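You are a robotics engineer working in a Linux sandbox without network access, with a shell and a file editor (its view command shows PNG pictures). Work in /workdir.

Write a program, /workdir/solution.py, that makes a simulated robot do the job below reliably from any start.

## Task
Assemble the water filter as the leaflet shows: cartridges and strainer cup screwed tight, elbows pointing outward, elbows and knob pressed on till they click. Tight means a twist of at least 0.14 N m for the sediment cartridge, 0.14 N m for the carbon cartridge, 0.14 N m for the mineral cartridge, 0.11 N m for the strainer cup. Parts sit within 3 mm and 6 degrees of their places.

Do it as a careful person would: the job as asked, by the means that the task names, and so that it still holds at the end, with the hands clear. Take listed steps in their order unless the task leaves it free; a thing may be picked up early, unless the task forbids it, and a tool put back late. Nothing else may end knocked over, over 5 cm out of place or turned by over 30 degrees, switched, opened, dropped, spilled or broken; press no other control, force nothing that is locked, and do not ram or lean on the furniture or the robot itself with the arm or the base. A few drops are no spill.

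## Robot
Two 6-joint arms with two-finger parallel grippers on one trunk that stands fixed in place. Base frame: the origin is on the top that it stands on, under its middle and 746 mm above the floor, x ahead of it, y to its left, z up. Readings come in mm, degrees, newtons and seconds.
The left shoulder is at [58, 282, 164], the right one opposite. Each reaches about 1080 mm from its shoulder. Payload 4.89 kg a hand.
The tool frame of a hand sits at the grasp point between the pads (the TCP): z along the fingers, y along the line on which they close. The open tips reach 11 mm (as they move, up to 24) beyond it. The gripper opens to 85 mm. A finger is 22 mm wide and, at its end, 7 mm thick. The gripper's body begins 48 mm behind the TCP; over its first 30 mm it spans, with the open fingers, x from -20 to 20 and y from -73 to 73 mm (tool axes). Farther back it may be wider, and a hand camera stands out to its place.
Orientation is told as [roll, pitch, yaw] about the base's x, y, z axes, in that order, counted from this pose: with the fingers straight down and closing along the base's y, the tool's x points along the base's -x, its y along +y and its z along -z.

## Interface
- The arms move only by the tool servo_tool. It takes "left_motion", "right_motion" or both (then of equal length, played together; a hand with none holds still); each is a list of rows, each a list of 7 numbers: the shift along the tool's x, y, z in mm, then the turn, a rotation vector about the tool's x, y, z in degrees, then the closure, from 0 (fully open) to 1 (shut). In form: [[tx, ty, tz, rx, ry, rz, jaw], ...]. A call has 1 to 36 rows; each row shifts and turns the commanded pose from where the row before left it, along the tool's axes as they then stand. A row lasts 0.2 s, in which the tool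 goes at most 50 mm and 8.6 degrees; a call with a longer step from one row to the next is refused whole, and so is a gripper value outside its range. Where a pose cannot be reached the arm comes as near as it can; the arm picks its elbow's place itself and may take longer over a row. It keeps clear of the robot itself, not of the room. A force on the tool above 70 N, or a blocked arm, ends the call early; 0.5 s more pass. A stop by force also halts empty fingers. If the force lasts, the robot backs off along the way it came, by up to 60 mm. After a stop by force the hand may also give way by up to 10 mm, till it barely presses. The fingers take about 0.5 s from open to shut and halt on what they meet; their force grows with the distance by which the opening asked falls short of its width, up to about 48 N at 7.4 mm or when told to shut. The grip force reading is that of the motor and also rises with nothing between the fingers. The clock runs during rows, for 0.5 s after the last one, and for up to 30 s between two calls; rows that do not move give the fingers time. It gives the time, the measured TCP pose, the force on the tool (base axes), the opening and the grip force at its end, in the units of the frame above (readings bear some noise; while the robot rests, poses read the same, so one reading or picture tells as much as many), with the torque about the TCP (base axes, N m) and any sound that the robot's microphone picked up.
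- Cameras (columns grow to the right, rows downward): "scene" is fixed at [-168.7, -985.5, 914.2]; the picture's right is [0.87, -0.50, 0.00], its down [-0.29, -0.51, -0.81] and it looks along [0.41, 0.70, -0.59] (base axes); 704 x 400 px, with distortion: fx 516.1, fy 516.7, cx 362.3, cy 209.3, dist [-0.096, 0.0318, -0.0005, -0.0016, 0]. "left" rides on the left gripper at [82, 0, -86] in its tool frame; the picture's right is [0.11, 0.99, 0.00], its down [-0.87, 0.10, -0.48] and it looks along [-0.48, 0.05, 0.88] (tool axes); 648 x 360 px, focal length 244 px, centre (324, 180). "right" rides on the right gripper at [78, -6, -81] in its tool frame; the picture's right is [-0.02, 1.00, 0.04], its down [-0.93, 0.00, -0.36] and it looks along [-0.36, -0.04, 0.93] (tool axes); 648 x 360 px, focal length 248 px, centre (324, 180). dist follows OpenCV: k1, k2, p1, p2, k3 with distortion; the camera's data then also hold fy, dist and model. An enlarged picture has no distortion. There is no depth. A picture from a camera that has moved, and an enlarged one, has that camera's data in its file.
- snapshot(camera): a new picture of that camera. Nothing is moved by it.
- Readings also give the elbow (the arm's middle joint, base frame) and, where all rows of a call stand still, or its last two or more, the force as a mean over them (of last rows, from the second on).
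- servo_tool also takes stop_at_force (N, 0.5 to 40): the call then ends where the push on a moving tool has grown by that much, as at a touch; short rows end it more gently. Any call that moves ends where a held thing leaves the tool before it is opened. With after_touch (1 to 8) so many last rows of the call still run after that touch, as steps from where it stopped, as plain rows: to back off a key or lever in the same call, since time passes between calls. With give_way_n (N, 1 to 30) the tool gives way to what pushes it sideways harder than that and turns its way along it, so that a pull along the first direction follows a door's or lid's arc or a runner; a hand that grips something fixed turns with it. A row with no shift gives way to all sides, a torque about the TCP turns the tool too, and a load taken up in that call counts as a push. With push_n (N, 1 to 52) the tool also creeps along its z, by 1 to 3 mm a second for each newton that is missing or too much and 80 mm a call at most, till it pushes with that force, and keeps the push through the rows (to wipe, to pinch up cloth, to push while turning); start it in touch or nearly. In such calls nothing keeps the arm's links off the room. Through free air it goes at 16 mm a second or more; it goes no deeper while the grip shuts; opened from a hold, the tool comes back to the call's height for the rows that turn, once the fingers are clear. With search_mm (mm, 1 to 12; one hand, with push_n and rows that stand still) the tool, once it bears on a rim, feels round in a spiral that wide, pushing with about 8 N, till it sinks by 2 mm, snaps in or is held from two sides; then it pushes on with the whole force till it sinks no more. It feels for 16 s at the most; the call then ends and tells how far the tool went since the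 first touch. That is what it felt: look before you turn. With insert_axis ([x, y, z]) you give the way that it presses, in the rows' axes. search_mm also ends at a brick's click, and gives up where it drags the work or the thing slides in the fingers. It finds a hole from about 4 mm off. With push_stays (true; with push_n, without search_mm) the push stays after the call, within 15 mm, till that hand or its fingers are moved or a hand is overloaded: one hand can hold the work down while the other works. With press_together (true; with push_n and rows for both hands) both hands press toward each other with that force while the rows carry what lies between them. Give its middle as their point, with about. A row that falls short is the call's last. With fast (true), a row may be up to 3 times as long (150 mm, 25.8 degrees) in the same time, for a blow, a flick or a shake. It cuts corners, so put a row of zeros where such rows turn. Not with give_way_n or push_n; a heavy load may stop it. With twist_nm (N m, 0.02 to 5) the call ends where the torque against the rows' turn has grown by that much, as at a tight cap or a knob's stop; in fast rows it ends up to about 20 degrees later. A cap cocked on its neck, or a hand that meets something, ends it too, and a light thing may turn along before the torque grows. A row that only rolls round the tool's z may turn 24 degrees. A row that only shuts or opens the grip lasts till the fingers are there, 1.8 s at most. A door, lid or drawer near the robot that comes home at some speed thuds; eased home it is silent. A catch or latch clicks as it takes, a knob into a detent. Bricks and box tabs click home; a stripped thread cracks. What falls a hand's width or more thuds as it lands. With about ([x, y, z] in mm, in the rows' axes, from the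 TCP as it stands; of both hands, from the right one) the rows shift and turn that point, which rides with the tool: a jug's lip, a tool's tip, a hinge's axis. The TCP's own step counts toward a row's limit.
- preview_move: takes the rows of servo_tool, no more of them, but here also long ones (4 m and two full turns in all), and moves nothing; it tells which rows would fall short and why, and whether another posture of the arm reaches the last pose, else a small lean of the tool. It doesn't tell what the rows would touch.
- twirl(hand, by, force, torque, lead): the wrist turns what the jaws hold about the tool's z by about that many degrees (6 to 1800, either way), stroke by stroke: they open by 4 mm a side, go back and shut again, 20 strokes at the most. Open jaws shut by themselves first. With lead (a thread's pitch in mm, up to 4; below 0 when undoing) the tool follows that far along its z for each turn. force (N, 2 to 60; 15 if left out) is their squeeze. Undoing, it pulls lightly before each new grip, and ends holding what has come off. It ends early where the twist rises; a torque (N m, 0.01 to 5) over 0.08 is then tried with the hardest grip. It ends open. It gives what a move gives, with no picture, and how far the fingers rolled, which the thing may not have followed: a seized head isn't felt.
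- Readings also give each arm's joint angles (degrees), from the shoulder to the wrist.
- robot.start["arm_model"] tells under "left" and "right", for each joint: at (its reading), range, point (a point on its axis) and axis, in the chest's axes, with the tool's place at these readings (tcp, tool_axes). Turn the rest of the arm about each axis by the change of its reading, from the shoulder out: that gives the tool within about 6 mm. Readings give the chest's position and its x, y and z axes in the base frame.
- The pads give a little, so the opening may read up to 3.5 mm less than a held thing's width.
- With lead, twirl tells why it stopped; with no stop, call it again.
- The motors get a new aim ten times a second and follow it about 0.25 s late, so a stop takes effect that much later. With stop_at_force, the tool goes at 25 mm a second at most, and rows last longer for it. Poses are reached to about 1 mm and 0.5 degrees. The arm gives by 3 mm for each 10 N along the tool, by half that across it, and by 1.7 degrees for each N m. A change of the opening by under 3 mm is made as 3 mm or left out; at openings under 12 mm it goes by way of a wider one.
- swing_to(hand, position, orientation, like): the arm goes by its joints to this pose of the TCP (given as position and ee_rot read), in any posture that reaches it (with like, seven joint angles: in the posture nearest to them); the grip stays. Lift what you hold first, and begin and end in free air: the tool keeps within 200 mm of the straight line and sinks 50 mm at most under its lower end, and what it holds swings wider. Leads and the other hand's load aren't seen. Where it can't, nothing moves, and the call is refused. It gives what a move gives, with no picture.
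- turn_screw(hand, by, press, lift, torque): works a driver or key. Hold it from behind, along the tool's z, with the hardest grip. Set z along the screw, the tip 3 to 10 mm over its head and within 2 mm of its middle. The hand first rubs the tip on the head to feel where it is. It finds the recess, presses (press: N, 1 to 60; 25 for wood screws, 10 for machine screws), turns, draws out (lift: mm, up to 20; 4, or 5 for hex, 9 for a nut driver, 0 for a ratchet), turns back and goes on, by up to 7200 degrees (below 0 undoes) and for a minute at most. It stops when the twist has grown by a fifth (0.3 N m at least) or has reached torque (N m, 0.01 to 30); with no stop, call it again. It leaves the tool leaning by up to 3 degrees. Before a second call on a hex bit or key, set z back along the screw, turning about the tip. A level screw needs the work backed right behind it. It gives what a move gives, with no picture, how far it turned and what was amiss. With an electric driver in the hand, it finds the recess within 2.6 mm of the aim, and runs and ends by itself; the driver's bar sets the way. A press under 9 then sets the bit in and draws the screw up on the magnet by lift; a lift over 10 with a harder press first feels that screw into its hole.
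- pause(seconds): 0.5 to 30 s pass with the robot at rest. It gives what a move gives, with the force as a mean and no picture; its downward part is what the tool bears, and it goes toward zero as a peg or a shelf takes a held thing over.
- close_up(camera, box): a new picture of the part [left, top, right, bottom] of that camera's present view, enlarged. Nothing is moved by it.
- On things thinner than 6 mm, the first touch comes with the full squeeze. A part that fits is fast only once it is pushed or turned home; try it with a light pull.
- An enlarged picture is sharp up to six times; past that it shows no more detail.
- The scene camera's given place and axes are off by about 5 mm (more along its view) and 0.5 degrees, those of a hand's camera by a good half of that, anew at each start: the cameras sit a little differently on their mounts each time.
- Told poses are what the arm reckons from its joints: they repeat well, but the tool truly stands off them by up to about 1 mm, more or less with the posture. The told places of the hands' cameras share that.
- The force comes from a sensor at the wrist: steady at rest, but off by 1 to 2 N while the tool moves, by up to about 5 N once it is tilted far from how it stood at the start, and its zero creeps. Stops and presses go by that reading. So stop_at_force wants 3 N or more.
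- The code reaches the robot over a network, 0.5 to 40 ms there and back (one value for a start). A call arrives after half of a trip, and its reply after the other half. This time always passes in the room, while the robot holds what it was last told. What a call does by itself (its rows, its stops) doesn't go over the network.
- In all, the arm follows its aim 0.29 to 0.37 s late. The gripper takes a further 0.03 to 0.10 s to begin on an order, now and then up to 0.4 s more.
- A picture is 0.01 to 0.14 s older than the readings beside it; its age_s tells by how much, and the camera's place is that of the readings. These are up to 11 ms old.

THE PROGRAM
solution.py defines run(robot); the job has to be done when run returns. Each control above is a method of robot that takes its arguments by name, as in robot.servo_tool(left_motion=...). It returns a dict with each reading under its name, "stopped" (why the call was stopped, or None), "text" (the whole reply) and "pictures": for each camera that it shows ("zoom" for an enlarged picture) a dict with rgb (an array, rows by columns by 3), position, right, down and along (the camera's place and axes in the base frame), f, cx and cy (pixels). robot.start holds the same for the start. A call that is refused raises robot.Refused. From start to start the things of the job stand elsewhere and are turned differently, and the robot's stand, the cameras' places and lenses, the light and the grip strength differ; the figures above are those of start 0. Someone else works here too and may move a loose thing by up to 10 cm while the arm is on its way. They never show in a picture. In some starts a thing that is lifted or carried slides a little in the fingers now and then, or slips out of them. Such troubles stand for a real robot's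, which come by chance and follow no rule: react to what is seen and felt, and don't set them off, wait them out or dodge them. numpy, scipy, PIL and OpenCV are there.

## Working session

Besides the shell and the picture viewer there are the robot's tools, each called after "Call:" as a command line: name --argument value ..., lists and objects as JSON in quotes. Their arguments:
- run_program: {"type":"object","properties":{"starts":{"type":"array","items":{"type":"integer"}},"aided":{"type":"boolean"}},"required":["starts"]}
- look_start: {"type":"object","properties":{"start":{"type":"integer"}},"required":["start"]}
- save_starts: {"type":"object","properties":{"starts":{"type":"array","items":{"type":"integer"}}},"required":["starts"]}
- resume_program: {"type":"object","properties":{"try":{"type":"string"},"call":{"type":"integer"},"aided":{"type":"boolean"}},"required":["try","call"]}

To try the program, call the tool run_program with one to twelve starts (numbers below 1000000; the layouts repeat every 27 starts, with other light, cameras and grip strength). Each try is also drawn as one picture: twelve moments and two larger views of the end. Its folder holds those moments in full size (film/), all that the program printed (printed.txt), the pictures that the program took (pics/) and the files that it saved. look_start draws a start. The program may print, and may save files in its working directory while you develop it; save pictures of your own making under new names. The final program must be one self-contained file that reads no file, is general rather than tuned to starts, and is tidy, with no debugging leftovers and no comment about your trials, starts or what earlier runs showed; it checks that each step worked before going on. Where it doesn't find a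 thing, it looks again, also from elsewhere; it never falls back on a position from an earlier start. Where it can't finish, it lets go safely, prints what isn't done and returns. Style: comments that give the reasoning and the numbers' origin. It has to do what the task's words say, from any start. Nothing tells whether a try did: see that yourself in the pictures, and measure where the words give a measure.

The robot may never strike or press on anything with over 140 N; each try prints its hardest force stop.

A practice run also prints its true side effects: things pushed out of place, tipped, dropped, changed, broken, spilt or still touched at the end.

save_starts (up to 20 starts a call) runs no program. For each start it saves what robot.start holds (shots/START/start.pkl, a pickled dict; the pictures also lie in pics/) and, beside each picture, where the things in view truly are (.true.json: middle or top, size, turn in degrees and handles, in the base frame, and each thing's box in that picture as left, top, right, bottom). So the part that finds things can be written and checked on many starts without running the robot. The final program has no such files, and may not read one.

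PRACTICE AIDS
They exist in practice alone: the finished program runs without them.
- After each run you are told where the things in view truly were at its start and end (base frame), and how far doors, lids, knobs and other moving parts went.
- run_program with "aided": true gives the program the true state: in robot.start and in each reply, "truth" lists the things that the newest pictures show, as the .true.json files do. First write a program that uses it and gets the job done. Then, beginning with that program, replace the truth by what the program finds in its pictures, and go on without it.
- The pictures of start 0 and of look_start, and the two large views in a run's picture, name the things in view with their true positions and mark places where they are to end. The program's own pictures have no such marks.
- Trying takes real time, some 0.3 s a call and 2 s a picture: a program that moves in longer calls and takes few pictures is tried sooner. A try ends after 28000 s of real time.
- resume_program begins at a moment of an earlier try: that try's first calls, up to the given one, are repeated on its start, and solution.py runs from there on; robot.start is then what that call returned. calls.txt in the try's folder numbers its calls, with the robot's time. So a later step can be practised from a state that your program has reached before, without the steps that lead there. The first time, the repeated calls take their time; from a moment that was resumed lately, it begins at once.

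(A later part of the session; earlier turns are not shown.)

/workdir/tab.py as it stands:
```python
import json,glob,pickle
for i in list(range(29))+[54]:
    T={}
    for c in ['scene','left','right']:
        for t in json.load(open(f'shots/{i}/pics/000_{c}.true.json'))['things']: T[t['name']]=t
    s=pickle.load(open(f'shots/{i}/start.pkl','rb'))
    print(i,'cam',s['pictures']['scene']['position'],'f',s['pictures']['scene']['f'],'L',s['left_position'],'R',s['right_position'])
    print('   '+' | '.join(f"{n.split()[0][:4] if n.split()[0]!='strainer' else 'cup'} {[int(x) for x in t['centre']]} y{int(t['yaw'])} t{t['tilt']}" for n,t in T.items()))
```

```bash
cd /workdir && cat src/50_plan.py src/60_arms.py dev.py t8.py t10.py
```

```text
# ---------------------------------------------------------------------------
# Choosing a hand, a grip and a place
# ---------------------------------------------------------------------------

HOVER = 65.0  # how far back along the fingers a hand waits and looks before it closes in
LIFT = 30.0  # loads rise and sink this far straight up and down
LEAST_GAP = 1.3  # the arm's and the cameras' errors together


class Grip:
    """A way to hold a part: `hold` is the part's frame in the tool's. The fingertips reach `inset`
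    beyond the point of its axis at `height`, and open by `slack` on each side."""

    def __init__(self, thing, turn, height, inset, slack):
        from_tips = (thing.scale * (thing.shape.surface - height * Z)) @ turn - inset * Z
        pinched = from_tips[(np.abs(from_tips[:, 0]) < 11) & (np.abs(from_tips[:, 2] + 19) < 20), 1]
        self.width = np.ptp(pinched)
        self.opening = min(self.width + 2 * slack, FULL_OPENING)
        centring = np.array([0, -(pinched.min() + pinched.max()) / 2, tip_reach(self.width) - inset])
        self.hold = pose(turn.T, centring - thing.scale * height * turn[2])

    def tool(self, frame, back=0.0):
        """The tool's pose for the part in this frame, drawn back along the fingers."""
        return frame @ inverse(self.hold) @ pose(place=-back * Z)

    def passes_over(self, thing, room):
        """Whether the open hand gets into this grip without touching the part."""
        part, gripper = Obstacles(thing.moved_to(self.hold).solids()), room.gripper(self.opening)
        return all(part.gap(gripper - [0, 0, back, 0]) > LEAST_GAP for back in (0, 12, 30))

    def fits_in(self, room, frame):
        """Whether there is room to come, close and lift; or, backward, to set down and leave."""
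        stations = ([(self.tool(frame), self.width)]
                    + [(self.tool(frame, back), self.opening) for back in (0, HOVER, 12, 32)]
                    + [(shifted(self.tool(frame), up * Z), self.width) for up in (LIFT, LIFT / 2)])
        return all(room.gap_at(*station) >= LEAST_GAP for station in stations)


def grip_turn(roll, lean, flip):
    """The tool's axes in a part's: it closes across the part's axis, along its x turned by roll,
    and leans from pointing at the part's foot."""
    return rot(Z, roll) @ rot(X, lean) @ rot(Z, flip) @ DOWN


def top_grips(thing, slack):
    """Grips from straight above, as mounting wants them. An elbow is taken by its back and the end
    of its spout: only so does the hand fit beside the cartridges."""
    part = thing.shape
    for roll in range(0, 360, 15 if part.spout is None else 180):
        yield Grip(thing, grip_turn(roll, 0, 90), part.grip_heights[0], part.inset, slack)


def slanted_grips(thing, slack, to_stand):
    """All other grips, best first. For standing a part up, the hand should lean about as far one
    way when it takes it as the other way when it sets it down."""
    part, options = thing.shape, []
    rolls = range(0, 180, 15) if part.spout is None else (-8, 0, 8, 90)
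    turns = [grip_turn(*angles) for angles in itertools.product(rolls, np.arange(-180, 180, 7.5), (90, -90))]
    ways = [(turn, height, rank) for turn in turns for rank, height in enumerate(part.grip_heights)]
    length = part.surface[:, 2].max()
    if length * thing.scale < FULL_OPENING - 2 * slack:  # end to end
        ways += [(rot(Z, roll) @ rot(X, flip), length / 2, 3) for roll in range(0, 360, 15) for flip in (90, -90)]
    for turn, height, rank in ways:
        _, closing, pointing = (thing.frame[:3, :3] @ turn).T
        skew, tilt = abs(angle_between(closing, Z) - 90), angle_between(pointing, -Z)
        tilt_after = angle_between(turn[:, 2], -Z) * to_stand
        if skew < 32 and max(tilt, tilt_after) < 70:
            cost = skew / 12 + (tilt ** 2 + tilt_after ** 2) / 900 + 0.5 * rank
            options += [(cost + 2 * (1 - share), turn, height, share * part.inset) for share in (1, 0.7, 0.45, 0.2, 0)]
    for _, *option in sorted(options, key=lambda option: option[0]):
        yield Grip(thing, *option, slack)


class Move:
    """A hand takes a part with a grip and brings it into the frame `goal`, which may be its seat.
    The other arm meanwhile rests with its first joint at `swivel`."""

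    def __init__(self, hand, swivel, grip, goal, mounts):
        self.hand, self.swivel, self.grip, self.goal, self.mounts = hand, swivel, grip, goal, mounts


class Planner:
    """Finds the next move for one part. Only a part that stands can be taken from above and
    mounted, so any other is first stood up on a free place, or brought to where that can be done."""

    def __init__(self, table, lenses, part):
        self.table, self.lenses, self.thing = table, lenses, table.things[part]
        near = "left" if self.thing.middle()[1] > 0 else "right"
        self.stances = [(hand, swivel) for swivel in (0, 35, -60) for hand in (near, OTHER[near])]
        self.rooms = {}

    def room(self, hand, swivel, margin):
        if (hand, swivel, margin) not in self.rooms:
            things = self.table.obstacles(self.thing.shape, margin)
            self.rooms[hand, swivel, margin] = Room(hand, things, self.lenses, resting_joints(swivel))
        return self.rooms[hand, swivel, margin]

    def free_places(self, hand):
        """A few places on the bare table, roomy and near ones first, out of the arms' own way."""
        places = lattice(np.arange(240, 620, 20), SIDE[hand] * np.arange(-100, 461, 20), [self.table.height()])
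        walls = self.table.obstacles()[:2]
        clear = Obstacles(self.table.solids(self.thing.shape) + robot_stand() + walls).distances(places + 5 * Z).min(axis=0)
        worth = np.minimum(clear, 110) - 0.1 * np.linalg.norm(places - self.thing.middle(), axis=1)
        worth[clear < 42] = -FAR
        while worth.max() > -FAR:
            place = places[worth.argmax()]
            yield place
            worth[np.linalg.norm(places - place, axis=1) < 70] = -FAR

    def placings(self, hand, grip, to_stand):
        """Frames in which the part could be set down: standing, or else lying."""
        turn = self.thing.frame[:3, :3]
        if to_stand or self.thing.lean() < 30:
            turn = turn_onto(turn[:, 2], Z) @ turn
        elif self.thing.lean() > 150:  # from its head onto its side, by leaning the hand the other way
            turn = rot(np.cross(Z, grip.tool(self.thing.frame)[:3, 2]), 90) @ turn
        else:
            turn = turn_onto(turn[:, 2], turn[:, 2] * [1, 1, 0]) @ turn
        for place in itertools.islice(self.free_places(hand), 8):
            for yaw in sorted(range(-180, 180, 20), key=abs):
                tipped = self.thing.moved_to(pose(rot(Z, yaw) @ turn))
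                yield shifted(tipped.frame, place - [*tipped.middle()[:2], tipped.surface()[:, 2].min()])

    def takes(self, grips, hand, swivel, margin):
        room = self.room(hand, swivel, margin)
        return (grip for grip in grips if grip.fits_in(room, self.thing.frame) and grip.passes_over(self.thing, room))

    def mountings(self, margin, slack):
        """Best are grips that put the camera in front of the manifold, where it sees most of it."""
        seat, front = self.table.seated(self.thing.shape).frame, -self.table.things[MANIFOLD].frame[:3, 1]
        for hand, swivel in self.stances:
            grips = list(self.takes(top_grips(self.thing, slack), hand, swivel, margin))
            for grip in sorted(grips, key=lambda grip: abs(joints_for(hand, grip.tool(self.thing.frame))[5])):
                goals = [seat @ pose(rot(Z, yaw)) for yaw in range(0, 360 if self.thing.shape.spout is None else 1, 10)]
                for goal in sorted(goals, key=lambda goal: -grip.tool(goal)[:3, 0] @ front):
                    if grip.fits_in(self.room(hand, swivel, 0), goal):
                        yield Move(hand, swivel, grip, goal, True)
                        break

    def shiftings(self, margin, slack, to_stand):
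        for hand, swivel in self.stances:
            for grip in itertools.islice(self.takes(slanted_grips(self.thing, slack, to_stand), hand, swivel, margin), 25):
                for goal in self.placings(hand, grip, to_stand):
                    if grip.fits_in(self.room(hand, swivel, 8), goal):
                        yield Move(hand, swivel, grip, goal, False)
                        break

    def moves(self):
        """Room round the fingers counts for more than saving a move."""
        for margin, slack in ((4, 6), (1.5, 4), (0, 3), (-4, 2.5)):
            if self.thing.lean() < 10:
                yield from self.mountings(margin, slack)
            yield from self.shiftings(margin, slack, to_stand=True)
            yield from self.shiftings(margin, slack, to_stand=False)

# ---------------------------------------------------------------------------
# Driving the arms
# ---------------------------------------------------------------------------

FULL_OPENING = 85.0
ROWS_PER_CALL = 36


class Setback(Exception):
    """A step did not work out; the caller gets clear, looks again and retries."""


class Arms:
    """The robot's controls and its latest readings."""

    def __init__(self, robot):
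        self.robot = robot
        self.readings = dict(robot.start)
        self.asked_opening = {hand: min(self.opening(hand), FULL_OPENING) for hand in HANDS}

    def call(self, control, **arguments):
        try:
            reply = getattr(self.robot, control)(**arguments)
        except self.robot.Refused as refusal:
            raise Setback(f"{control} was refused: {refusal}") from refusal
        self.readings.update(reply)
        return reply

    def tool(self, hand):
        turn = Rotation.from_euler("xyz", self.readings[f"{hand}_ee_rot"], degrees=True)
        return pose(turn.as_matrix() @ DOWN, self.readings[f"{hand}_position"])

    def joints(self, hand):
        """Reckoned from the pose where that works, since the angles read to 0.1 degree only."""
        joints = joints_for(hand, self.tool(hand))
        return np.delete(self.readings[f"{hand}_joint angles"], 2) if joints is None else joints

    def opening(self, hand):
        return self.readings[f"{hand}_gripper_width"]

    def force(self, hand):
        return np.array(self.readings[f"{hand}_contact_force"])

    def torque(self, hand):
        return np.array(self.readings[f"{hand}_torque"])

    def rows(self, hand, poses):
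        jaw = float(np.clip(1 - self.asked_opening[hand] / FULL_OPENING, 0, 1))
        steps = [inverse(a) @ b for a, b in zip(poses, poses[1:])]
        return [np.r_[step[:3, 3], turn_vector(step[:3, :3]), jaw].tolist() for step in steps]

    def follow(self, hand, poses, still=2, **options):
        """Goes through the poses, the first being the present one. Rows are steps from the pose
        last commanded, so a few still rows let the arm settle till its reading equals that."""
        rows = self.rows(hand, list(poses) + [poses[-1]] * still)
        for first in range(0, len(rows), ROWS_PER_CALL):
            motion = {f"{hand}_motion": rows[first:first + ROWS_PER_CALL]}
            reply = self.call("servo_tool", **motion, **options)
            if reply["stopped"]:
                break
        return reply

    def line(self, hand, goal, step=20.0, turn=6.0, **options):
        """Straight to a pose, by at most `step` mm and `turn` degrees a row."""
        return self.follow(hand, straight(self.tool(hand), goal, step, turn), **options)

    def shift(self, hand, by, step=20.0, **options):
        return self.line(hand, shifted(self.tool(hand), by), step, **options)

    def jaws(self, hand, opening):
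        self.asked_opening[hand] = min(opening, FULL_OPENING)
        return self.follow(hand, [self.tool(hand)])

    def reaches(self, hand, poses):
        """Whether the robot itself holds these poses, taken in turn from here, to be in reach."""
        picks = np.unique(np.linspace(0, len(poses) - 1, ROWS_PER_CALL).round().astype(int))
        rows = self.rows(hand, [self.tool(hand)] + [poses[i] for i in picks])
        return "fall short" not in self.call("preview_move", **{f"{hand}_motion": rows})["text"]


def straight(start, goal, step, turn):
    shift = goal[:3, 3] - start[:3, 3]
    spin = turn_vector(goal[:3, :3] @ start[:3, :3].T)
    count = max(1, math.ceil(max(np.linalg.norm(shift) / step, np.linalg.norm(spin) / turn)))
    return [pose(rot(spin, share * np.linalg.norm(spin)) @ start[:3, :3],
                 start[:3, 3] + share * shift) for share in np.linspace(0, 1, count + 1)]


def poses_along(hand, way, step=42.0, turn=8.0):
    """Tool poses a row apart along joint waypoints. The first and last row of each leg are
    halved, so that the arm neither jerks its load nor cuts the corner."""
    poses = [tool_pose(hand, way[0])]
    for start, goal in zip(way, way[1:]):
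        shares = np.linspace(0, 1, 61)
        fine = [tool_pose(hand, start + share * (goal - start)) for share in shares]
        steps = [inverse(a) @ b for a, b in zip(fine, fine[1:])]
        used = np.cumsum([0] + [max(np.linalg.norm(s[:3, 3]) / step,
                                    np.linalg.norm(turn_vector(s[:3, :3])) / turn) for s in steps])
        if used[-1] > 1e-3:
            marks = spaced(0, used[-1], 1)
            marks = np.unique(np.r_[marks[1:], marks[1] / 2, used[-1] - marks[1] / 2])
            poses += [tool_pose(hand, start + share * (goal - start))
                      for share in np.interp(marks, used, shares)]
    return poses

import pickle,glob,numpy as np,cv2,json
def load(d):
    D=pickle.load(open(d+'/meta.pkl','rb'));fs=sorted(glob.glob(d+'/pics/*_zoom.png'))
    assert len(fs)==len(D['meta']),(len(fs),len(D['meta']))
    for m,f in zip(D['meta'],fs): m['rgb']=cv2.imread(f)[...,::-1].copy()
    return D
def ortho(ms,xr,yr,z,mmpp):
    xs=np.arange(xr[1],xr[0],-mmpp);ys=np.arange(yr[1],yr[0],-mmpp);out=np.zeros((len(xs),len(ys),3),'u1')
    P=np.stack([*np.meshgrid(xs,ys,indexing='ij'),np.full(out.shape[:2],z)],-1)
    for p in ms:
        q=(P-p['position'])@np.c_[p['right'],p['down'],p['along']]
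        u=(p['cx']+p['f']*q[...,0]/q[...,2]-.5).astype('f4');v=(p['cy']+p['f']*q[...,1]/q[...,2]-.5).astype('f4')
        ok=(u>=0)&(v>=0)&(u<=647)&(v<=359); out[ok]=cv2.remap(p['rgb'],u,v,cv2.INTER_LINEAR)[ok]
    return out
def show(ims,cols,f='/tmp/a.png'):
    h=max(i.shape[0] for i in ims);w=max(i.shape[1] for i in ims);rows=-(-len(ims)//cols);W=np.zeros((rows*h,cols*w,3),'u1')
    for k,i in enumerate(ims): W[k//cols*h:k//cols*h+i.shape[0],k%cols*w:k%cols*w+i.shape[1]]=i if i.ndim==3 else i[...,None]
    cv2.imwrite(f,W[...,::-1])
def mosaic(ms):
    f=min(m['f'] for m in ms)
    lo=np.min([-np.array([m['cx'],m['cy']])*f/m['f'] for m in ms],0);hi=np.max([(np.array(m['rgb'].shape[1::-1])-[m['cx'],m['cy']])*f/m['f'] for m in ms],0)
    sz=tuple(np.round(hi-lo).astype(int));out=np.zeros((sz[1],sz[0],3),'u1')
    for m in ms:
        k=f/m['f'];o=(.5-np.array([m['cx'],m['cy']]))*k-lo-.5
        cv2.warpAffine(m['rgb'],np.array([[k,0,o[0]],[0,k,o[1]]]),sz,out,borderMode=cv2.BORDER_TRANSPARENT)
    return dict(ms[0],rgb=out,f=f,cx=-lo[0],cy=-lo[1])
def get(D,h,tag): return mosaic([m for m in D['meta'] if m['hand']==h and m['tag']==tag])
STARTS=[0,1,2,3,4,5,6,8,9,10,12,17]
import types,sys,time,os
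def lib(upto='59'):
    src=''.join(open(f).read() for f in sorted(glob.glob('/workdir/src/*.py')) if os.path.basename(f)[:2]<=upto)
    fn='/tmp/sol_%d.py'%os.getpid();open(fn,'w').write(src);m=types.ModuleType('sol');sys.modules['sol']=m;exec(compile(src,fn,'exec'),m.__dict__);return m
def view(S,D,h,tag,mount):
    ms=[m for m in D['meta'] if m['hand']==h and m['tag']==tag];m=ms[0]
    bl=[S.block(m['tool'],lo,hi) for lo,hi,_ in S.gripper_boxes(m['w'],mount[:3,3])[:-1]]+[S.rod(*l) for l in S.arm_links(h,m['q'])[:4]+S.arm_links(S.OTHER[h],m['qo'])[:2]]
    return S.View(ms,m['tool'],types.SimpleNamespace(mount=mount,cast=D.get('cast',{}).get(h,np.ones(3,'f4'))),bl)
def draw(S,v,things,crop=None,size=320,reach=.4,dots=True):
    im=np.nan_to_num(np.exp(v.tones)-S.DARK).clip(0,255).astype('u1');o=np.zeros(2);k=1
    if crop is not None:
        t=things[0];P=v.pixels(t.at(t.shape.edges[:,:3]));c=(P.min(0)+P.max(0))/2;r=(P.max(0)-P.min(0)).max()*crop;k=size/r;o=c-r/2
        im=cv2.warpAffine(im,np.c_[k*np.eye(2),-k*o],(size,size),flags=cv2.INTER_CUBIC)
    for t in things if dots else []:
        p,a,off,tr=v.match(t,reach,[])
        for q,w in zip((v.pixels(p)-o)*k,tr): cv2.circle(im,tuple(np.round(q*8).astype(int)),8,(0,255,0) if w>.4 else (255,0,255),-1,cv2.LINE_AA,3)
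    return im
np.set_printoptions(precision=2,suppress=True,linewidth=200)
def calibrated(S,s):
    D=load('runs/011_start%d'%s);f='/tmp/cal%d.pkl'%s
    if not os.path.exists(f):
        t=D['truth']['filter manifold'];out={}
        for h in S.HANDS:
            M=D['mount'][h].copy();V=[view(S,D,h,'cal%d'%k,M) for k in range(7)]
            T=S.Thing(S.MANIFOLD,S.pose(S.rot(S.Z,t['yaw']),[*t['centre'][:2],t['foot_top_z'][0]]),t['size'][0]/264)
            F=S.fit(T,V,(5,5,5,0,0,3,.03),(5,5,4,4,3,3,2,2,1.5,1,1,.7,.5,.5),remount=True);out[h]=(M,F.frame,F.scale);out[h+'c']=S.colour_cast(F,V)
        pickle.dump(out,open(f,'wb'))
    out=pickle.load(open(f,'rb'));D['told']=D['mount'];D['mount']={h:out[h][0] for h in S.HANDS};D['cast']={h:out[h+'c'] for h in S.HANDS};D['man']=S.Thing(S.MANIFOLD,*out['left'][1:]);return D
from dev import *
S=lib();from sol import *
ims=[];L=[];bf=S.best_fit
def spy(*a,**k): r=bf(*a,**k);L.append(r);return r
S.best_fit=spy
for s in [int(a) for a in sys.argv[1:]] or STARTS:
    D=calibrated(S,s);man=D['man'];z=man.frame[2,3];T=Table();T.note(man);t=D['truth']['water filter leaflet'];R=rot(Z,t['yaw']);t0=time.time()
    T.note(Thing(LEAFLET,pose(R,np.r_[t['centre'][:2],z]-R[:,1]*96),1))
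    sv=[([(10,man.frame[1,3]+SIDE[h]*225-230),(570,man.frame[1,3]+SIDE[h]*225+230)],[view(S,D,h,'scan%d'%k,D['mount'][h]) for k in range(3)]) for h in HANDS]
    print('%2d'%s,end=' ')
    for sh in [PARTS[i] for i in(0,2,5,6,7,1,4,3)]+list(BOARDS):
        L.clear();T.search(sh,sv);f=T.things.get(sh);t=D['truth'][sh.name];q=sorted([l.quality for l in L])[::-1]
        e=(np.linalg.norm(f.middle()+(f.frame[:3,0]*5.4 if 'elbow' in sh.name else 0)-t['centre']),f.lean()-t['tilt']) if f else (999,0)
        print('%s %.0f/%.0f q%s|'%(sh.name[:3],*e,','.join('%.0f'%(100*max(x,0)) for x in q)),end='')
    print(round(time.time()-t0),flush=True);pickle.dump({k.name:(t.frame,t.scale) for k,t in T.things.items()},open('tables/%d.pkl'%s,'wb'))
from dev import *
S=lib();from sol import *
SH={s.name:s for s in(MANIFOLD,LEAFLET,*BOARDS,*PARTS)};lens={h:np.array([80,0,-83.]) for h in HANDS}
for s in [int(a) for a in sys.argv[1:]] or STARTS:
    T=Table()
    for k,v in pickle.load(open('tables/%d.pkl'%s,'rb')).items():T.note(Thing(SH[k],*v))
    print('%2d'%s,end=' ')
    for p in PARTS:
        print(p.name[:3],end=' ')
        for i in range(5):
            t0=time.time();m=next(Planner(T,lens,p).moves(),None);t0=time.time()-t0
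            if m is None: print('NONE %.0fs'%t0,end='');break
            g=m.grip;tl=lambda f:angle_between(g.tool(f)[:3,2],-Z)
            print('%s%s%s%s%s'%(m.hand[0].upper(),m.swivel or '','' if m.mounts else '(%.0f>%.0f)'%(tl(T.things[p].frame),tl(m.goal)),'' if g.opening-g.width>11 else '!%.1f'%((g.opening-g.width)/2),'' if t0<2 else '[%.0fs]'%t0),end='',flush=True)
            if m.mounts:break
            T.note(T.things[p].moved_to(m.goal))
        T.mounted.append(p);T.note(T.things[MANIFOLD]);print(end=' | ')
    print()
```

```bash
cd /workdir && cat exp/collect.py exp/lab.py exp/p2.py short.sh t7.py dims.py mont.py
```

```text
import pickle,time
class Bot(Arms):
    def __init__(s,robot):
        Arms.__init__(s,robot);s.meta=[];r=s.readings
        s.mount={h:inverse(s.tool(h))@s.camT(r['pictures'][h]) for h in HANDS}; s.f={h:r['pictures'][h]['f'] for h in HANDS}
    def camT(s,p): return pose(np.c_[p['right'],p['down'],p['along']],p['position'])
    def room(s,h):
        things=[block(pose(),(-FAR,-FAR,-FAR),(FAR,FAR,135)),block(pose(),(590,-FAR,-FAR),(FAR,FAR,FAR)),block(pose(),(490,-330,0),(FAR,440,200)),block(pose(),(530,-330,0),(FAR,440,275))]
        return Room(h,things,{k:s.mount[k][:3,3] for k in HANDS},s.joints(OTHER[h]))
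    def goq(s,h,q1):
        t=time.time();way=s.room(h).route(s.joints(h),q1,85);t=time.time()-t
        if way is None: print('no route',h,q1,file=LOG);return False
        P=poses_along(h,way)
        if len(P)>1 and not s.reaches(h,P): print('preview',h,q1,file=LOG);return False
        r=s.follow(h,P,still=3)
        print(h,'err',round(np.linalg.norm(s.tool(h)[:3,3]-P[-1][:3,3]),1),len(way),round(t,2),r['stopped'],file=LOG);return True
    def view(s,h,eye,target,yaw):
        d=unit(np.array(target,float)-eye); M=s.mount[h]
        ray=M[:3,:3]@unit(np.array([0,-.21,1]));room=s.room(h)
        for back in(0,30,60):
          for dy in (0,15,-15,30,-30,60,-60):
            R=rot(Z,yaw+dy)@DOWN; R=turn_onto(R@ray,d)@R
            q=joints_for(h,pose(R,eye+d*back-R@M[:3,3]))
            if room.gap(q,85)>5 and s.goq(h,q):
                if dy or back: print('  alt',dy,back,file=LOG)
                return
        print('no view',h,eye,file=LOG)
    def shoot(s,h,pts,mmpp,tag):
        C=s.tool(h)@s.mount[h]; q=carry(inverse(C),pts); uv=q[:,:2]/q[:,2:]*s.f[h]+[324,180]
        lo=np.maximum(uv.min(0),0);hi=np.minimum(uv.max(0),[648,360])
        zoom=np.clip(q[:,2].mean()/s.f[h]/mmpp,1,6)
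        n=np.ceil((hi-lo)/(np.array([648,360])/zoom)).astype(int); sz=(hi-lo)/n
        for i in range(n[0]):
            for j in range(n[1]):
                a=lo+sz*[i,j]; box=[*np.maximum(a-1,0),*np.minimum(a+sz+1,[648,360])]
                p=s.robot.close_up(camera=h,box=[float(x) for x in box])['pictures']['zoom']
                s.meta.append(dict({k:v for k,v in p.items() if k!='rgb'},tag=tag,hand=h,tool=s.tool(h),q=s.joints(h),qo=s.joints(OTHER[h]),w=s.opening(h),box=box,pts=np.array(pts)))
def run(robot):
    global LOG; LOG=open('log.txt','w'); t0=time.time()
    b=Bot(robot); truth={t['name']:t for t in robot.start['truth']}
    for h in HANDS:
        T=b.tool(h);T[2,3]=max(T[2,3],330); b.line(h,T,still=0); T[0,3]=400; T[1,3]=SIDE[h]*max(250,abs(T[1,3])); b.line(h,T,40)
    b.goq('right',resting_joints())
    m=np.array(truth['filter manifold']['centre']);m[2]=0
    for h in HANDS:
        sg=SIDE[h]
        if h=='left':
            b.view(h,np.array([290,40,450.]),[300,40,0],0)
            b.shoot(h,lattice([60,560],[-260,340],[0]),1.2,'over')
            truth.update({t['name']:t for t in robot.snapshot(camera=h)['truth']})
            b.view(h,np.array([290,40,420.]),[520,40,60],0)
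            b.shoot(h,np.r_[lattice([400],[-330,430],[0]),lattice([600],[-330,430],[260])],9,'leaf')
        M=pose(rot(Z,truth['filter manifold']['yaw']),m); mp=carry(M,lattice([-145,145],[-80,80],[30]))
        for k,(e,yaw) in enumerate([([0,0,300],-90),([0,150,300],-20),([-110,0,300],10),([60,0,330],90)]):
            b.view(h,m+MIRROR[h]@np.array(e,float),m+30*Z,yaw*sg); b.shoot(h,mp,9,'cal%d'%k)
        c=np.array([300,m[1]+sg*225,0]); reg=c+lattice([-290,270] if sg>0 else [-200,260],[-200,200],[0])
        for k,(e,yaw) in enumerate([([40,-210,420],80),([170,30,420],80),([10,0,450],80)]):
            b.view(h,c+MIRROR[h]@np.array(e,float),c,yaw*sg); b.shoot(h,reg,1.0 if sg>0 else 0.6,'scan%d'%k); b.shoot(h,mp,9,'cal%d'%(k+4))
            truth.update({t['name']:t for t in robot.snapshot(camera=h)['truth']})
        if h=='left': b.goq(h,resting_joints())
    pickle.dump(dict(meta=b.meta,truth=truth,mount=b.mount),open('meta.pkl','wb'))
    print('real',time.time()-t0,file=LOG);LOG.close()

import time,pickle
_log=open('log.txt','w')
def say(*a):
    print(*a,file=_log);_log.flush()
STD=('clock','left_','right_','chest','left j','right j')
def extra(r): return [l[:150] for l in r['text'].split('\n') if l and not l.startswith(STD) and l!=r['stopped']]
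class Lab(Arms):
    def truth(s,h):
        return {t['name'].split()[0] if 'cup' not in t['name'] else 'cup':t for t in s.robot.snapshot(camera=h)['truth']}
    def mani(s,h):
        t=s.truth(h).get('filter') or s.lastm; s.lastm=t; s.s=t['size'][0]/264
        return pose(rot(Z,t['yaw']),[*t['centre'][:2],t['foot_top_z'][0]])
    def rep(s,h,r,tag,thing=None):
        t=s.truth(h) if thing else {}
        say(tag,'t',r['clock'],r[h+'_position'],r[h+'_ee_rot'],'F',r[h+'_contact_force'],'M',r[h+'_torque'],'w',r[h+'_gripper_width'],r[h+'_grip_force'],'|',(r['stopped'] or '')[:70],*extra(r),*[(t[k]['centre'],t[k]['yaw'],t[k]['tilt']) for k in('filter',thing) if k in t])
    def to(s,h,T,step=35,fine=0):
        r=s.line(h,T,step,8,still=2)
        for i in range(fine):
            e=s.tool(h)[:3,3]-T[:3,3]; r=s.line(h,T,step,8,still=2); say('  fine',np.round(e,1),np.round(s.tool(h)[:3,3]-T[:3,3],1))
        return r
    def roll(s,h,deg,per=12,dz=0,**k):
        n=math.ceil(abs(deg)/per); jaw=1-s.asked_opening[h]/85
        return s.call('servo_tool',**{h+'_motion':[[0,0,dz/n,0,0,deg/n,jaw]]*n},**k)
def run(robot):
    b=Lab(robot);h='left'
    for k in HANDS: T=b.tool(k);T[2,3]=340;b.to(k,T)
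    b.to('right',pose(DOWN,[400,-330,300])); b.to(h,pose(DOWN,[395,320,300]))
    M=b.mani(h);s=b.s
    for name,x,push,lim in(('sediment',-80,15,0.25),('carbon',0,30,0.3)):
        t=b.truth(h)[name];c=np.array(t['centre']);top=t['foot_top_z'][1]
        R=rot(Z,75)@DOWN
        b.jaws(h,70);b.to(h,pose(R,[*c[:2],200]));b.to(h,pose(R,[*c[:2],top-8]),fine=2);b.rep(h,b.jaws(h,0),'grip',name)
        b.shift(h,160*Z);M=b.mani(h);p=carry(M,np.array([x,26,50])*s)+(110*s-8+4)*Z
        b.to(h,pose(R,[*p[:2],270]));b.to(h,pose(R,p),fine=3);b.rep(h,b.call('pause',seconds=.5),'above',name)
        b.rep(h,b.shift(h,-20*Z,1.5,stop_at_force=4,still=0),'touch',name)
        b.rep(h,b.call('pause',seconds=.5),'pause',name)
        for st in range(9):
            for k in range(3):
                r=b.roll(h,60,12,push_n=push,twist_nm=lim);b.rep(h,r,'roll%d.%d'%(st,k),name if k==2 or r['stopped'] else None)
                if r['stopped']:break
            if r['stopped']:
                b.rep(h,b.call('pause',seconds=.5),'pause',name)
                for k in range(6): b.rep(h,b.roll(h,3,1,push_n=push),'creep',name)
                b.rep(h,b.shift(h,push/3.3*Z),'unload',name)
                b.jaws(h,62);break
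            b.rep(h,b.shift(h,push/3.3*Z),'unload')
            b.jaws(h,62);b.roll(h,-180,24);b.rep(h,b.jaws(h,0),'regrip',name)
        b.jaws(h,62);b.shift(h,120*Z);b.to(h,pose(R,[395,320,300]))
    h='right'
    for name,x,gz,w in(('mesh',-36,4,35),('flow',36,8,50)):
        b.to(h,pose(DOWN,[340,-200,200]))
        t=b.truth(h)[name];c=np.array(t['centre']);foot,top=t['foot_top_z'];R=rot(Z,-15)@DOWN
        b.jaws(h,w);b.to(h,pose(R,[*c[:2],100]));b.to(h,pose(R,[*c[:2],top+gz+6]),fine=2);b.rep(h,b.jaws(h,0),'grip',name)
        b.shift(h,200*Z);M=b.mani(h);p=carry(M,np.array([x,-44,50])*s)+(top+gz+6-foot+3)*Z;R=rot(Z,-15)@DOWN
        b.to(h,pose(R,[*p[:2],230]));b.to(h,pose(R,p),fine=2);b.rep(h,b.call('pause',seconds=.5),'above',name)
        b.rep(h,b.shift(h,-25*Z,1.5,stop_at_force=4,still=0),'touch',name)
        b.rep(h,b.call('pause',seconds=.5),'pause',name)
        for k in range(4 if name=='mesh' else 14):
            r=b.shift(h,-1.5*Z);b.rep(h,r,'push',name)
            if b.force(h)[2]>45:break
        b.rep(h,b.shift(h,b.force(h)[2]/2.6*Z),'unload',name)
        if name=='flow':
            for k in range(2): b.rep(h,b.shift(h,1*Z),'pull',name)
            b.shift(h,-2*Z)
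        b.jaws(h,w);b.shift(h,150*Z);b.rep(h,b.call('pause',seconds=.5),'off',name)
sed -e 's/\.0\b//g; s/, /,/g; s/the left tool //; s/the right tool //; s/stopped in row/ROW/; s/ (left hand)//; s/ (right hand)//' "$@"
from dims import *
S=lib();from sol import *
fits={}
for f in('0','2','9'):fits.update(pickle.load(open('/tmp/fits%s.pkl'%f,'rb')))
def L(sp,*bodies):
    def build(P):
        sh=Shape('x',sp)
        for fr,o in bodies: sh.add_turned(eval(fr,globals(),P),[(r,z,None) for r,z in eval(o,{},P)])
        return sh
    return build
M={'cart':(L(4,('pose()','[(7,0),(r0,0),(r0,z1),(r2,z2),(r2,z3),(r2,z4),(r5,z5),(r6,110),(0,110)]')),dict(r0=19,z1=12,r2=24,z2=18,z3=29,z4=68,r5=24.3,z5=104,r6=21),PARTS[:3],'left'),
'cup':(L(2,('pose()','[(ri,0),(r0,0),(r0,z1),(r1,z1),(r2,z2),(r3,z3),(r4,z4),(0,z4)]')),dict(ri=12.3,r0=16.7,z1=12,r1=15.5,r2=15.3,z2=35,r3=15.3,z3=40,r4=13,z4=42),[CUP],'right'),
'mesh':(L(1.5,('pose()','[(r0,0),(r1,z1),(r2,z2),(0,z2)]')),dict(r0=7,r1=7,z1=27,r2=7,z2=31.5),[MESH],'right'),
'knob':(L(2,('pose()','[(r0,0),(r0,z1),(r1,z1),(r2,z2),(r3,26),(0,26)]')),dict(r0=11,z1=12,r1=15,r2=15,z2=24,r3=13),[KNOB],'right'),
'elbow':(L(2,('pose()','[(ri,0),(r0,0),(r0,z1),(r1,z1),(r1,z2),(r3,z3),(0,z3)]'),('pose(rot(Y,90),h*Z)','[(s0,5),(s0,x1),(s1,x1),(s1,x2),(0,x2)]')),dict(ri=5.5,r0=11.3,z1=14,r1=9.7,z2=34,r3=6.5,z3=37.7,h=26,s0=7.5,x1=18.5,s1=6.4,x2=21.8),[RED,BLUE],'right')}
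class Crop(View):
    def __init__(s,v,T):
        P=v.pixels(T.at(T.shape.edges[:,:3]));lo=np.maximum(P.min(0)-20,0).astype(int);hi=np.maximum(P.max(0)+20,lo+9).astype(int);sl=np.s_[lo[1]:hi[1],lo[0]:hi[0]]
        s.tones,s.slopes,s.centre=v.tones[sl].copy(),v.slopes[sl].copy(),v.centre-lo;s.focal,s.tool,s.mount,s.blockers=v.focal,v.tool,v.mount,v.blockers
C={k:[] for k in M}
for s in STARTS:
    D=calibrated(S,s);V={h:[view(S,D,h,'scan%d'%k,D['mount'][h]) for k in range(3)] for h in HANDS}
    for k,(b,P,shs,h) in M.items():
        for sh in shs:
            T=Thing(sh,fits[s,sh.name],D['man'].scale)
            if np.linalg.norm(T.middle()-D['truth'][sh.name]['centre'])<8:C[k].append([T,[Crop(v,T) for v in V[h]]])
for k,(b,P,shs,h) in M.items(): print(k,len(C[k]));refine(S,b,P,C[k],freedom=FREE,iters=5,reach=.7,reaches=(1.5,1,.7,.5))
from dev import *
def refine(S,build,P,cases,fixed=(),iters=6,freedom=None,remount=False,reach=.5,reaches=(2,1.5,1,.7,.5,.5)):
    """cases: list of [thing,views]"""
    keys=[k for k in P if k not in fixed];P={k:v+1e-3*(i+1)/len(P) if k in keys else v for i,(k,v) in enumerate(P.items())}
    fr=np.r_[freedom,np.repeat([3,.5],3)*remount]
    for it in range(iters):
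        sh=build(P);alts=[build({**P,k:P[k]+1e-6}) for k in keys];H=np.eye(len(keys))*2;g=np.zeros(len(keys));tt=[]
        for c in cases:
            T=c[0]=S.fit(S.Thing(sh,c[0].frame,c[0].scale),c[1],freedom,reaches,remount=remount);A=[];B=[];b=[];w=[]
            for v in c[1]:
                p,a,off,tr=v.match(T,reach*(2 if it<2 else 1),[]);C=v.camera();eye=S.carry(S.inverse(T.frame),[C[:3,3]])/T.scale;m=T.middle()
                if not len(p):continue
                p0=T.at(sh.outline(eye)[0][0]);idx=((p[:,None]-p0)**2).sum(-1).argmin(1)
                B.append(np.array([((T.at(s.outline(eye)[0][0])-p0)[idx]*a).sum(1)/1e-6 for s in alts]).T)
                A.append(fr*np.c_[a,np.radians(np.cross(p-m,a)),(a*(p-m)).sum(1),-a@C[:3,:3],-np.radians(np.cross(p-C[:3,3],a))@C[:3,:3]]);b.append(off);px=np.linalg.norm(m-C[:3,3])/v.focal;w.append(tr/max(px,.25)**2*.25);tt.append(tr.mean())
            A,B,b,w=map(np.concatenate,(A,B,b,w));K=np.linalg.inv(A.T*w@A+np.eye(13)*.1);X=B.T*w@A
            H+=B.T*w@B-X@K@X.T;g+=B.T*w@b-X@K@(A.T*w@b)
        d=np.linalg.solve(H,g).clip(-1.5,1.5)
        for k,x in zip(keys,d):P[k]+=x
        if it in(0,iters-1):print(it,round(np.mean(tt),3),{k:round(float(P[k]),2) for k in keys},flush=True)
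    return P
import sys
from PIL import Image, ImageDraw
def mont(files,cols,out='/tmp/a.png',scale=1.0,label=True):
    ims=[Image.open(f).convert('RGB') for f in files]
    ims=[im.resize((int(im.width*scale),int(im.height*scale)),Image.LANCZOS) for im in ims]
    w=max(i.width for i in ims);h=max(i.height for i in ims)
    rows=(len(ims)+cols-1)//cols
    W=Image.new('RGB',(w*cols,h*rows))
    d=ImageDraw.Draw(W)
    for i,im in enumerate(ims):
        W.paste(im,((i%cols)*w,(i//cols)*h))
        if label: d.text(((i%cols)*w+3,(i//cols)*h+2),files[i].replace('runs/','')[-40:],fill=(255,0,255))
    W.save(out)
if __name__=='__main__':
    mont(sys.argv[3:],int(sys.argv[1]),scale=float(sys.argv[2]))
```

View /workdir/start0/pics/000_scene.png

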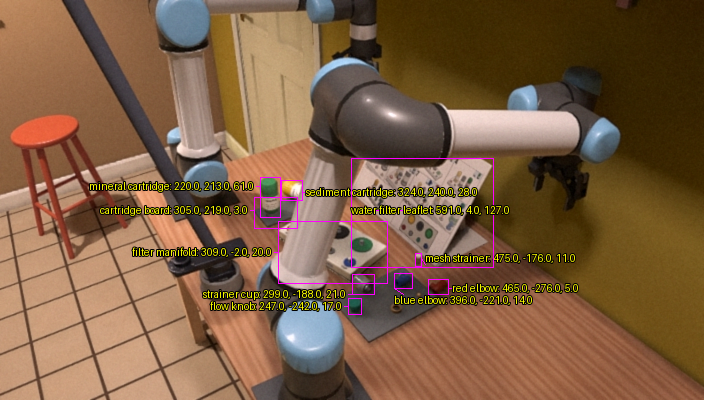

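```bash
cd /workdir && export OMP_NUM_THREADS=1 OPENBLAS_NUM_THREADS=1 && sed -i '/^FULL_OPENING = 85.0$/d' src/60_arms.py && sed -i 's/^MIRROR = \(.*\)$/MIRROR = \1\nFULL_OPENING = 85.0/' src/30_kin.py && (timeout 500 python t10.py 0 1 2 3 4 5 > /tmp/o1 2>&1 & timeout 500 python t10.py 6 8 9 10 12 17 > /tmp/o2 2>&1; wait; cat /tmp/o1 /tmp/o2); python tab.py | head -40
```

```text
 0 sed L(27>67)L | car L(30>60)L | min L | mes R(3>7)R | str R(36>60)R | red R(4>1)[9s]R(45>45)R | blu R(4>1)[9s]R(1>1)R(1>1)R(1>1)R(1>1) | flo R | 
 1 sed L | car L(37>68)L | min L(33>60)L | mes R | str L35(38>52)L | red R(3>0)[2s]R(31>60)R | blu R(18>15)[5s]R(1>1)[2s]R(1>1)[2s]R(1>1)[2s]R(1>1)[2s] | flo R(22>22)L | 
 2 sed L | car L(37>52)L | min L(34>67)L | mes R | str R(47>45)R | red R(4>8)[5s]R(0>0)R(0>0)R(0>0)R(0>0) | blu R(4>1)[12s]R(45>45)R | flo R | 
 3 sed L(37>68)L | car L(54>38)L | min L(45>45)L | mes R | str R(31>60)L | red R(33>60)L | blu R(41>52)R | flo R(15>15)L | 
 4 sed R(30>60)R | car L | min L(45>45)L | mes R | str R(30>30)[7s]R(30>60)R | red R(34>60)R | blu R(34>60)R | flo R | 
 5 sed L(45>45)L | car L(45>45)L | min L(45>45)L | mes R | str R(0>0)R(0>0)R(0>0)R(0>0)R(0>0) | red R(7>23)R(6>6)R(6>6)R(6>6)R(6>6) | blu R(33>60)L | flo R | 
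 6 sed L | car L(45>45)L | min L(23>67)L | mes R | str R(47>45)R | red R(4>0)[3s]R(38>53)R | blu R(11>8)R(1>1)R(1>1)R(1>1)R(1>1)[2s] | flo L | 
 8 sed L(45>45)L | car L(23>67)L | min R(27>67)R | mes R(0>0)R(0>0)R(0>0)R(0>0)R(0>0) | str R(39>52)R | red R(4>3)[10s]R(30>60)R | blu R(4>1)[8s]R(23>68)L | flo R | 
 9 sed L(46>45)L | car L(45>45)L | min L(46>60)L | mes R | str R(0>0)[2s]R(0>0)R(0>0)R(0>0)R(0>0) | red R(7>5)[6s]R(5>5)R(5>5)R(5>5)R(5>5) | blu R(20>52)R | flo L | 
10 sed L | car L(30>60)L | min L(30>30)[3s]L(45>45)L | mes R | str R(2>15)[2s]R(0>0)[2s]R(0>0)R(0>0)R(0>0) | red R(26>68)L | blu R(9>9)R(6>6)R(6>6)R(6>6)R(6>6) | flo R | 
12 sed L(46>52)L | car L(45>45)L | min L | mes R | str R(43>52)L | red R(34>60)R(0>0)R(0>0)R(0>0)R(0>0) | blu R(5>23)R(23>68)R | flo L35 | 
17 sed L(45>45)L | car L(22>67)L | min L(23>67)L | mes R | str R(39>52)L | red R(11>8)[2s]R(1>1)R(1>1)R(1>1)R(1>1) | blu L(26>68)L | flo R(23>23)L | 
0 cam [-168.7 -985.5  914.2] f 516.1 L [565.8, 277.8, 309.4] R [696.8, -368.2, 256.2]
   filt [309, -2, 20] y-70 t0 | mesh [475, -176, 11] y179 t0 | sedi [324, 240, 28] y23 t90 | carb [422, 214, 28] y-57 t90 | mine [220, 213, 61] y-12 t0 | cup [299, -188, 21] y100 t93 | red [465, -276, 5] y-78 t94 | blue [396, -221, 14] y94 t94 | flow [247, -242, 17] y75 t0 | wate [591, 4, 127] y-86 t0 | cart [305, 219, 3] y-86 t0
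1 cam [ 97.6 701.9 639.9] f 516.1 L [558.5, 51.8, 297.5] R [444.7, -342.4, 350.7]
   filt [212, -68, 25] y178 t0 | mesh [291, -269, 25] y-180 t0 | sedi [228, 225, 67] y131 t0 | carb [330, 246, 34] y-116 t90 | mine [151, 177, 33] y153 t89 | cup [259, -217, 26] y-165 t92 | red [163, -205, 19] y-153 t94 | blue [363, -279, 10] y148 t94 | flow [160, -327, 22] y80 t0 | wate [524, 0, 131] y-96 t0 | fitt [224, -255, 8] y-84 t0
2 cam [  13.4 -716.7  378.4] f 511.0 L [446.4, 472.8, 349.7] R [560.3, -28.9, 302.9]
   filt [250, 117, 22] y3 t0 | mesh [295, -39, 22] y-8 t0 | sedi [259, 354, 60] y87 t0 | carb [410, 252, 20] y-51 t90 | mine [179, 290, 27] y-43 t98 | cup [368, -37, 22] y-62 t92 | red [448, -101, 7] y82 t94 | blue [421, -177, 7] y-122 t94 | flow [287, -172, 19] y26 t0 | wate [571, 147, 129] y-83 t0 | fitt [303, -104, 5] y-78 t0 | cart [259, 354, 5] y-90 t0
3 cam [-95.   -1.3 841.2] f 333.7 L [532.4, 175.8, 307.2] R [519.5, -211.2, 347.1]
   filt [290, 2, 20] y81 t0 | mesh [276, -278, 20] y119 t0 | sedi [174, 224, 28] y76 t90 | carb [274, 297, 28] y103 t90 | mine [390, 217, 28] y179 t90 | cup [223, -161, 21] y-17 t92 | red [280, -225, 14] y-125 t94 | blue [357, -281, 6] y16 t94 | flow [136, -278, 17] y165 t0 | wate [539, 48, 128] y-97 t0 | cart [284, 251, 4] y-89 t0
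4 cam [ -13.5 -754.8  412. ] f 516.1 L [591.8, 370.8, 345.2] R [558.0, -57.7, 341.9]
   filt [279, 88, 24] y85 t0 | mesh [404, -92, 15] y4 t0 | sedi [347, 333, 31] y-10 t90 | carb [426, 301, 62] y83 t0 | mine [268, 283, 31] y-180 t90 | cup [302, -60, 15] y81 t92 | red [333, -189, 18] y-172 t94 | blue [440, -144, 9] y8 t94 | flow [233, -236, 21] y-127 t0 | wate [606, 127, 131] y-93 t0 | cart [345, 304, 7] y-92 t0 | fitt [295, -168, 7] y-94 t0
5 cam [   3.6 -708.8  429.2] f 496.0 L [644.2, 436.0, 337.2] R [552.9, -95.6, 262.7]
   filt [327, 51, 16] y-7 t0 | mesh [226, -71, 16] y-118 t0 | sedi [359, 311, 24] y170 t90 | carb [444, 381, 24] y167 t90 | mine [244, 322, 24] y59 t90 | cup [460, -149, 12] y91 t180 | red [419, -115, 6] y60 t116 | blue [309, -79, 10] y-66 t94 | flow [210, -167, 13] y-59 t0 | wate [600, 93, 124] y-94 t0 | fitt [306, -133, 0] y-96 t0
6 cam [   8.4   36.2 1018.3] f 349.8 L [551.6, 219.7, 280.5] R [558.6, -352.6, 344.8]
   filt [310, -25, 18] y-12 t0 | mesh [466, -254, 18] y48 t0 | sedi [291, 234, 59] y32 t0 | carb [370, 206, 27] y31 t90 | mine [176, 115, 17] y-113 t90 | cup [321, -192, 19] y-63 t92 | red [513, -224, 3] y157 t94 | blue [508, -275, 3] y124 t94 | flow [246, -251, 5] y7 t0 | wate [595, 136, 124] y-81 t0 | cart [291, 234, 1] y-80 t0 | fitt [378, -247, 1] y-93 t0
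7 cam [  63.7    4.2 1053.2] f 417.1 L [678.7, 342.9, 262.4] R [624.1, -221.7, 252.7]
   filt [288, 72, 18] y75 t0 | mesh [383, -122, 18] y168 t0 | sedi [395, 320, 59] y76 t0 | carb [309, 317, 59] y-7 t0 | mine [262, 275, 27] y79 t90 | cup [322, -172, 19] y72 t92 | red [368, -229, 12] y78 t94 | blue [395, -181, 12] y173 t94 | flow [263, -234, 15] y57 t0 | wate [590, 53, 125] y-95 t0 | fitt [329, -177, 1] y-93 t0
8 cam [  47.8    1.7 1061.9] f 412.6 L [587.8, 459.9, 266.6] R [560.6, 5.3, 314.2]
   filt [275, 138, 16] y180 t0 | mesh [432, -131, 7] y-142 t0 | sedi [324, 385, 24] y-125 t90 | carb [437, 288, 15] y-157 t90 | mine [224, 314, 23] y24 t90 | cup [344, -25, 8] y1 t92 | red [396, -202, 3] y-67 t94 | blue [324, -91, 10] y-162 t94 | flow [251, -185, 13] y113 t0 | wate [580, 94, 124] y-94 t0 | cart [328, 352, 0] y-85 t0
9 cam [ -2.  804.1 483.2] f 496.0 L [512.2, 228.2, 274.8] R [519.6, -211.6, 347.6]
   filt [294, 21, 24] y177 t0 | mesh [283, -200, 24] y-113 t0 | sedi [310, 207, 32] y176 t91 | carb [446, 271, 31] y180 t90 | mine [199, 211, 28] y118 t96 | cup [425, -234, 20] y97 t180 | red [372, -268, 18] y109 t95 | blue [324, -146, 15] y-44 t74 | flow [236, -251, 21] y17 t0 | cart [346, 239, 8] y-86 t0 | wate [580, -20, 133] y-101 t0 | fitt [282, -220, 8] y-95 t0
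10 cam [  -6.7 -189.4 1062.1] f 412.3 L [468.6, 434.6, 304.6] R [653.3, -282.4, 271.9]
   filt [282, 137, 20] y177 t0 | mesh [339, -82, 20] y-44 t0 | sedi [252, 353, 57] y61 t0 | carb [368, 272, 20] y-58 t90 | mine [171, 312, 28] y41 t90 | cup [431, -83, 17] y51 t107 | red [265, -76, 15] y77 t94 | blue [426, -149, 12] y2 t91 | flow [300, -143, 18] y-126 t0 | wate [555, 154, 130] y-86 t0 | cart [252, 353, 5] y-75 t0
11 cam [  -5.3 -207.3  970.7] f 381.0 L [550.4, 107.4, 341.2] R [463.8, -316.2, 281.7]
   filt [241, -5, 16] y-173 t0 | mesh [240, -336, 16] y174 t0 | sedi [256, 232, 24] y-85 t90 | carb [378, 134, 15] y-79 t90 | mine [178, 178, 24] y63 t90 | cup [250, -213, 17] y-7 t92 | red [224, -271, 10] y-19 t94 | blue [378, -193, 1] y-68 t94 | flow [164, -324, 13] y68 t0 | wate [517, -52, 123] y-95 t0 | fitt [229, -282, -1] y-93 t0
12 cam [ 38.6 820.7 495.7] f 521.3 L [510.3, 233.2, 286.5] R [629.6, -305.6, 347.0]
   filt [251, -28, 21] y-14 t0 | mesh [411, -231, 12] y-83 t0 | sedi [310, 181, 26] y-24 t98 | carb [401, 193, 28] y148 t90 | mine [202, 257, 58] y-55 t0 | cup [308, -254, 21] y157 t92 | red [377, -159, 6] y-19 t94 | blue [391, -285, 10] y56 t113 | flow [175, -277, 18] y136 t0 | wate [571, -97, 129] y-93 t0 | cart [303, 238, 5] y-94 t0
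13 cam [ -68.2   95.9 1038.9] f 353.2 L [635.0, 271.1, 303.2] R [639.3, -272.1, 257.8]
   filt [289, -14, 15] y-101 t0 | mesh [354, -266, 15] y-139 t0 | sedi [457, 246, 14] y4 t90 | carb [361, 163, 23] y59 t90 | mine [135, 164, 14] y-60 t90 | cup [279, -210, 15] y9 t92 | red [204, -156, 1] y-110 t94 | blue [379, -293, 9] y-162 t94 | flow [239, -283, 12] y-159 t0 | wate [583, 52, 123] y-90 t0 | fitt [287, -277, -1] y-90 t0
14 cam [ 178.3 -748.8  441.9] f 491.6 L [480.8, 289.4, 284.8] R [575.9, -177.4, 310.6]
   filt [337, 28, 20] y5 t0 | mesh [383, -183, 20] y13 t0 | sedi [355, 293, 28] y-11 t90 | carb [477, 272, 19] y6 t90 | mine [197, 141, 19] y78 t90 | cup [340, -72, 11] y54 t91 | red [477, -192, 5] y50 t94 | blue [336, -191, 14] y-84 t94 | flow [280, -223, 17] y-44 t0 | wate [610, 93, 127] y-84 t0 | cart [310, 265, 3] y-88 t0 | fitt [340, -188, 3] y-85 t0
15 cam [  -96.2 -1146.4   573.1] f 511.0 L [520.0, 211.5, 353.2] R [535.6, -305.4, 343.9]
   filt [316, -1, 22] y157 t0 | mesh [377, -193, 22] y-78 t0 | sedi [277, 209, 30] y134 t90 | carb [381, 224, 30] y133 t90 | cup [459, -186, 13] y-76 t92 | red [409, -267, 17] y-33 t94 | blue [459, -234, 7] y-72 t94 | flow [250, -249, 19] y-61 t0 | wate [567, 34, 129] y-84 t0 | fitt [327, -236, 5] y-85 t0 | cart [273, 238, 5] y-77 t0
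16 cam [ -72.2  112.7 1015.2] f 377.2 L [557.0, 68.7, 263.8] R [526.1, -292.5, 322.1]
   filt [221, -27, 16] y-29 t0 | mesh [267, -271, 16] y-131 t0 | sedi [284, 148, 14] y-125 t90 | carb [458, 326, 15] y-147 t90 | mine [181, 186, 23] y-154 t91 | cup [328, -192, 12] y150 t180 | red [376, -284, 2] y-85 t94 | blue [325, -303, 5] y163 t93 | flow [174, -315, 13] y0 t0 | wate [514, -38, 125] y-95 t0 | fitt [219, -286, 0] y-98 t0
17 cam [-238.7 -985.7  659.7] f 496.0 L [603.2, 247.7, 281.1] R [531.6, -179.5, 346.7]
   filt [252, 28, 13] y-180 t0 | mesh [297, -240, 13] y-86 t0 | sedi [309, 190, 21] y9 t90 | carb [373, 360, 12] y-88 t90 | mine [53, 249, 12] y-24 t90 | cup [268, -120, 6] y76 t92 | red [359, -227, 0] y126 t94 | blue [358, -275, 0] y-93 t94 | wate [530, -38, 123] y-98 t0
18 cam [ 48.2 814.  520.1] f 506.0 L [640.0, 247.4, 267.8] R [634.1, -228.1, 269.6]
   filt [387, 41, 15] y-90 t0 | mesh [496, -112, 6] y12 t0 | sedi [341, 223, 19] y-142 t96 | carb [380, 329, 23] y27 t90 | mine [228, 227, 23] y85 t91 | cup [377, -242, 16] y-35 t92 | red [413, -195, 10] y160 t94 | blue [497, -162, 1] y18 t94 | flow [263, -260, 12] y175 t0 | wate [619, 82, 124] y-84 t0 | fitt [352, -193, -1] y-91 t0 | cart [284, 283, -1] y-74 t0
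19 cam [ -21.9 -614.6  405.6] f 516.1 L [382.2, 465.4, 245.6] R [472.0, 53.4, 259.7]
   filt [319, 153, 18] y-88 t0 | mesh [371, -53, 18] y10 t0 | sedi [231, 351, 25] y55 t89 | carb [402, 312, 16] y-86 t90 | mine [395, 413, 24] y-65 t100 | cup [422, -125, 18] y1 t90 | red [280, -30, 12] y92 t94 | blue [418, -11, 6] y148 t112 | flow [264, -99, 15] y-45 t0 | wate [594, 204, 125] y-88 t0 | cart [267, 389, 1] y-95 t0 | fitt [321, -95, 1] y-94 t0
```

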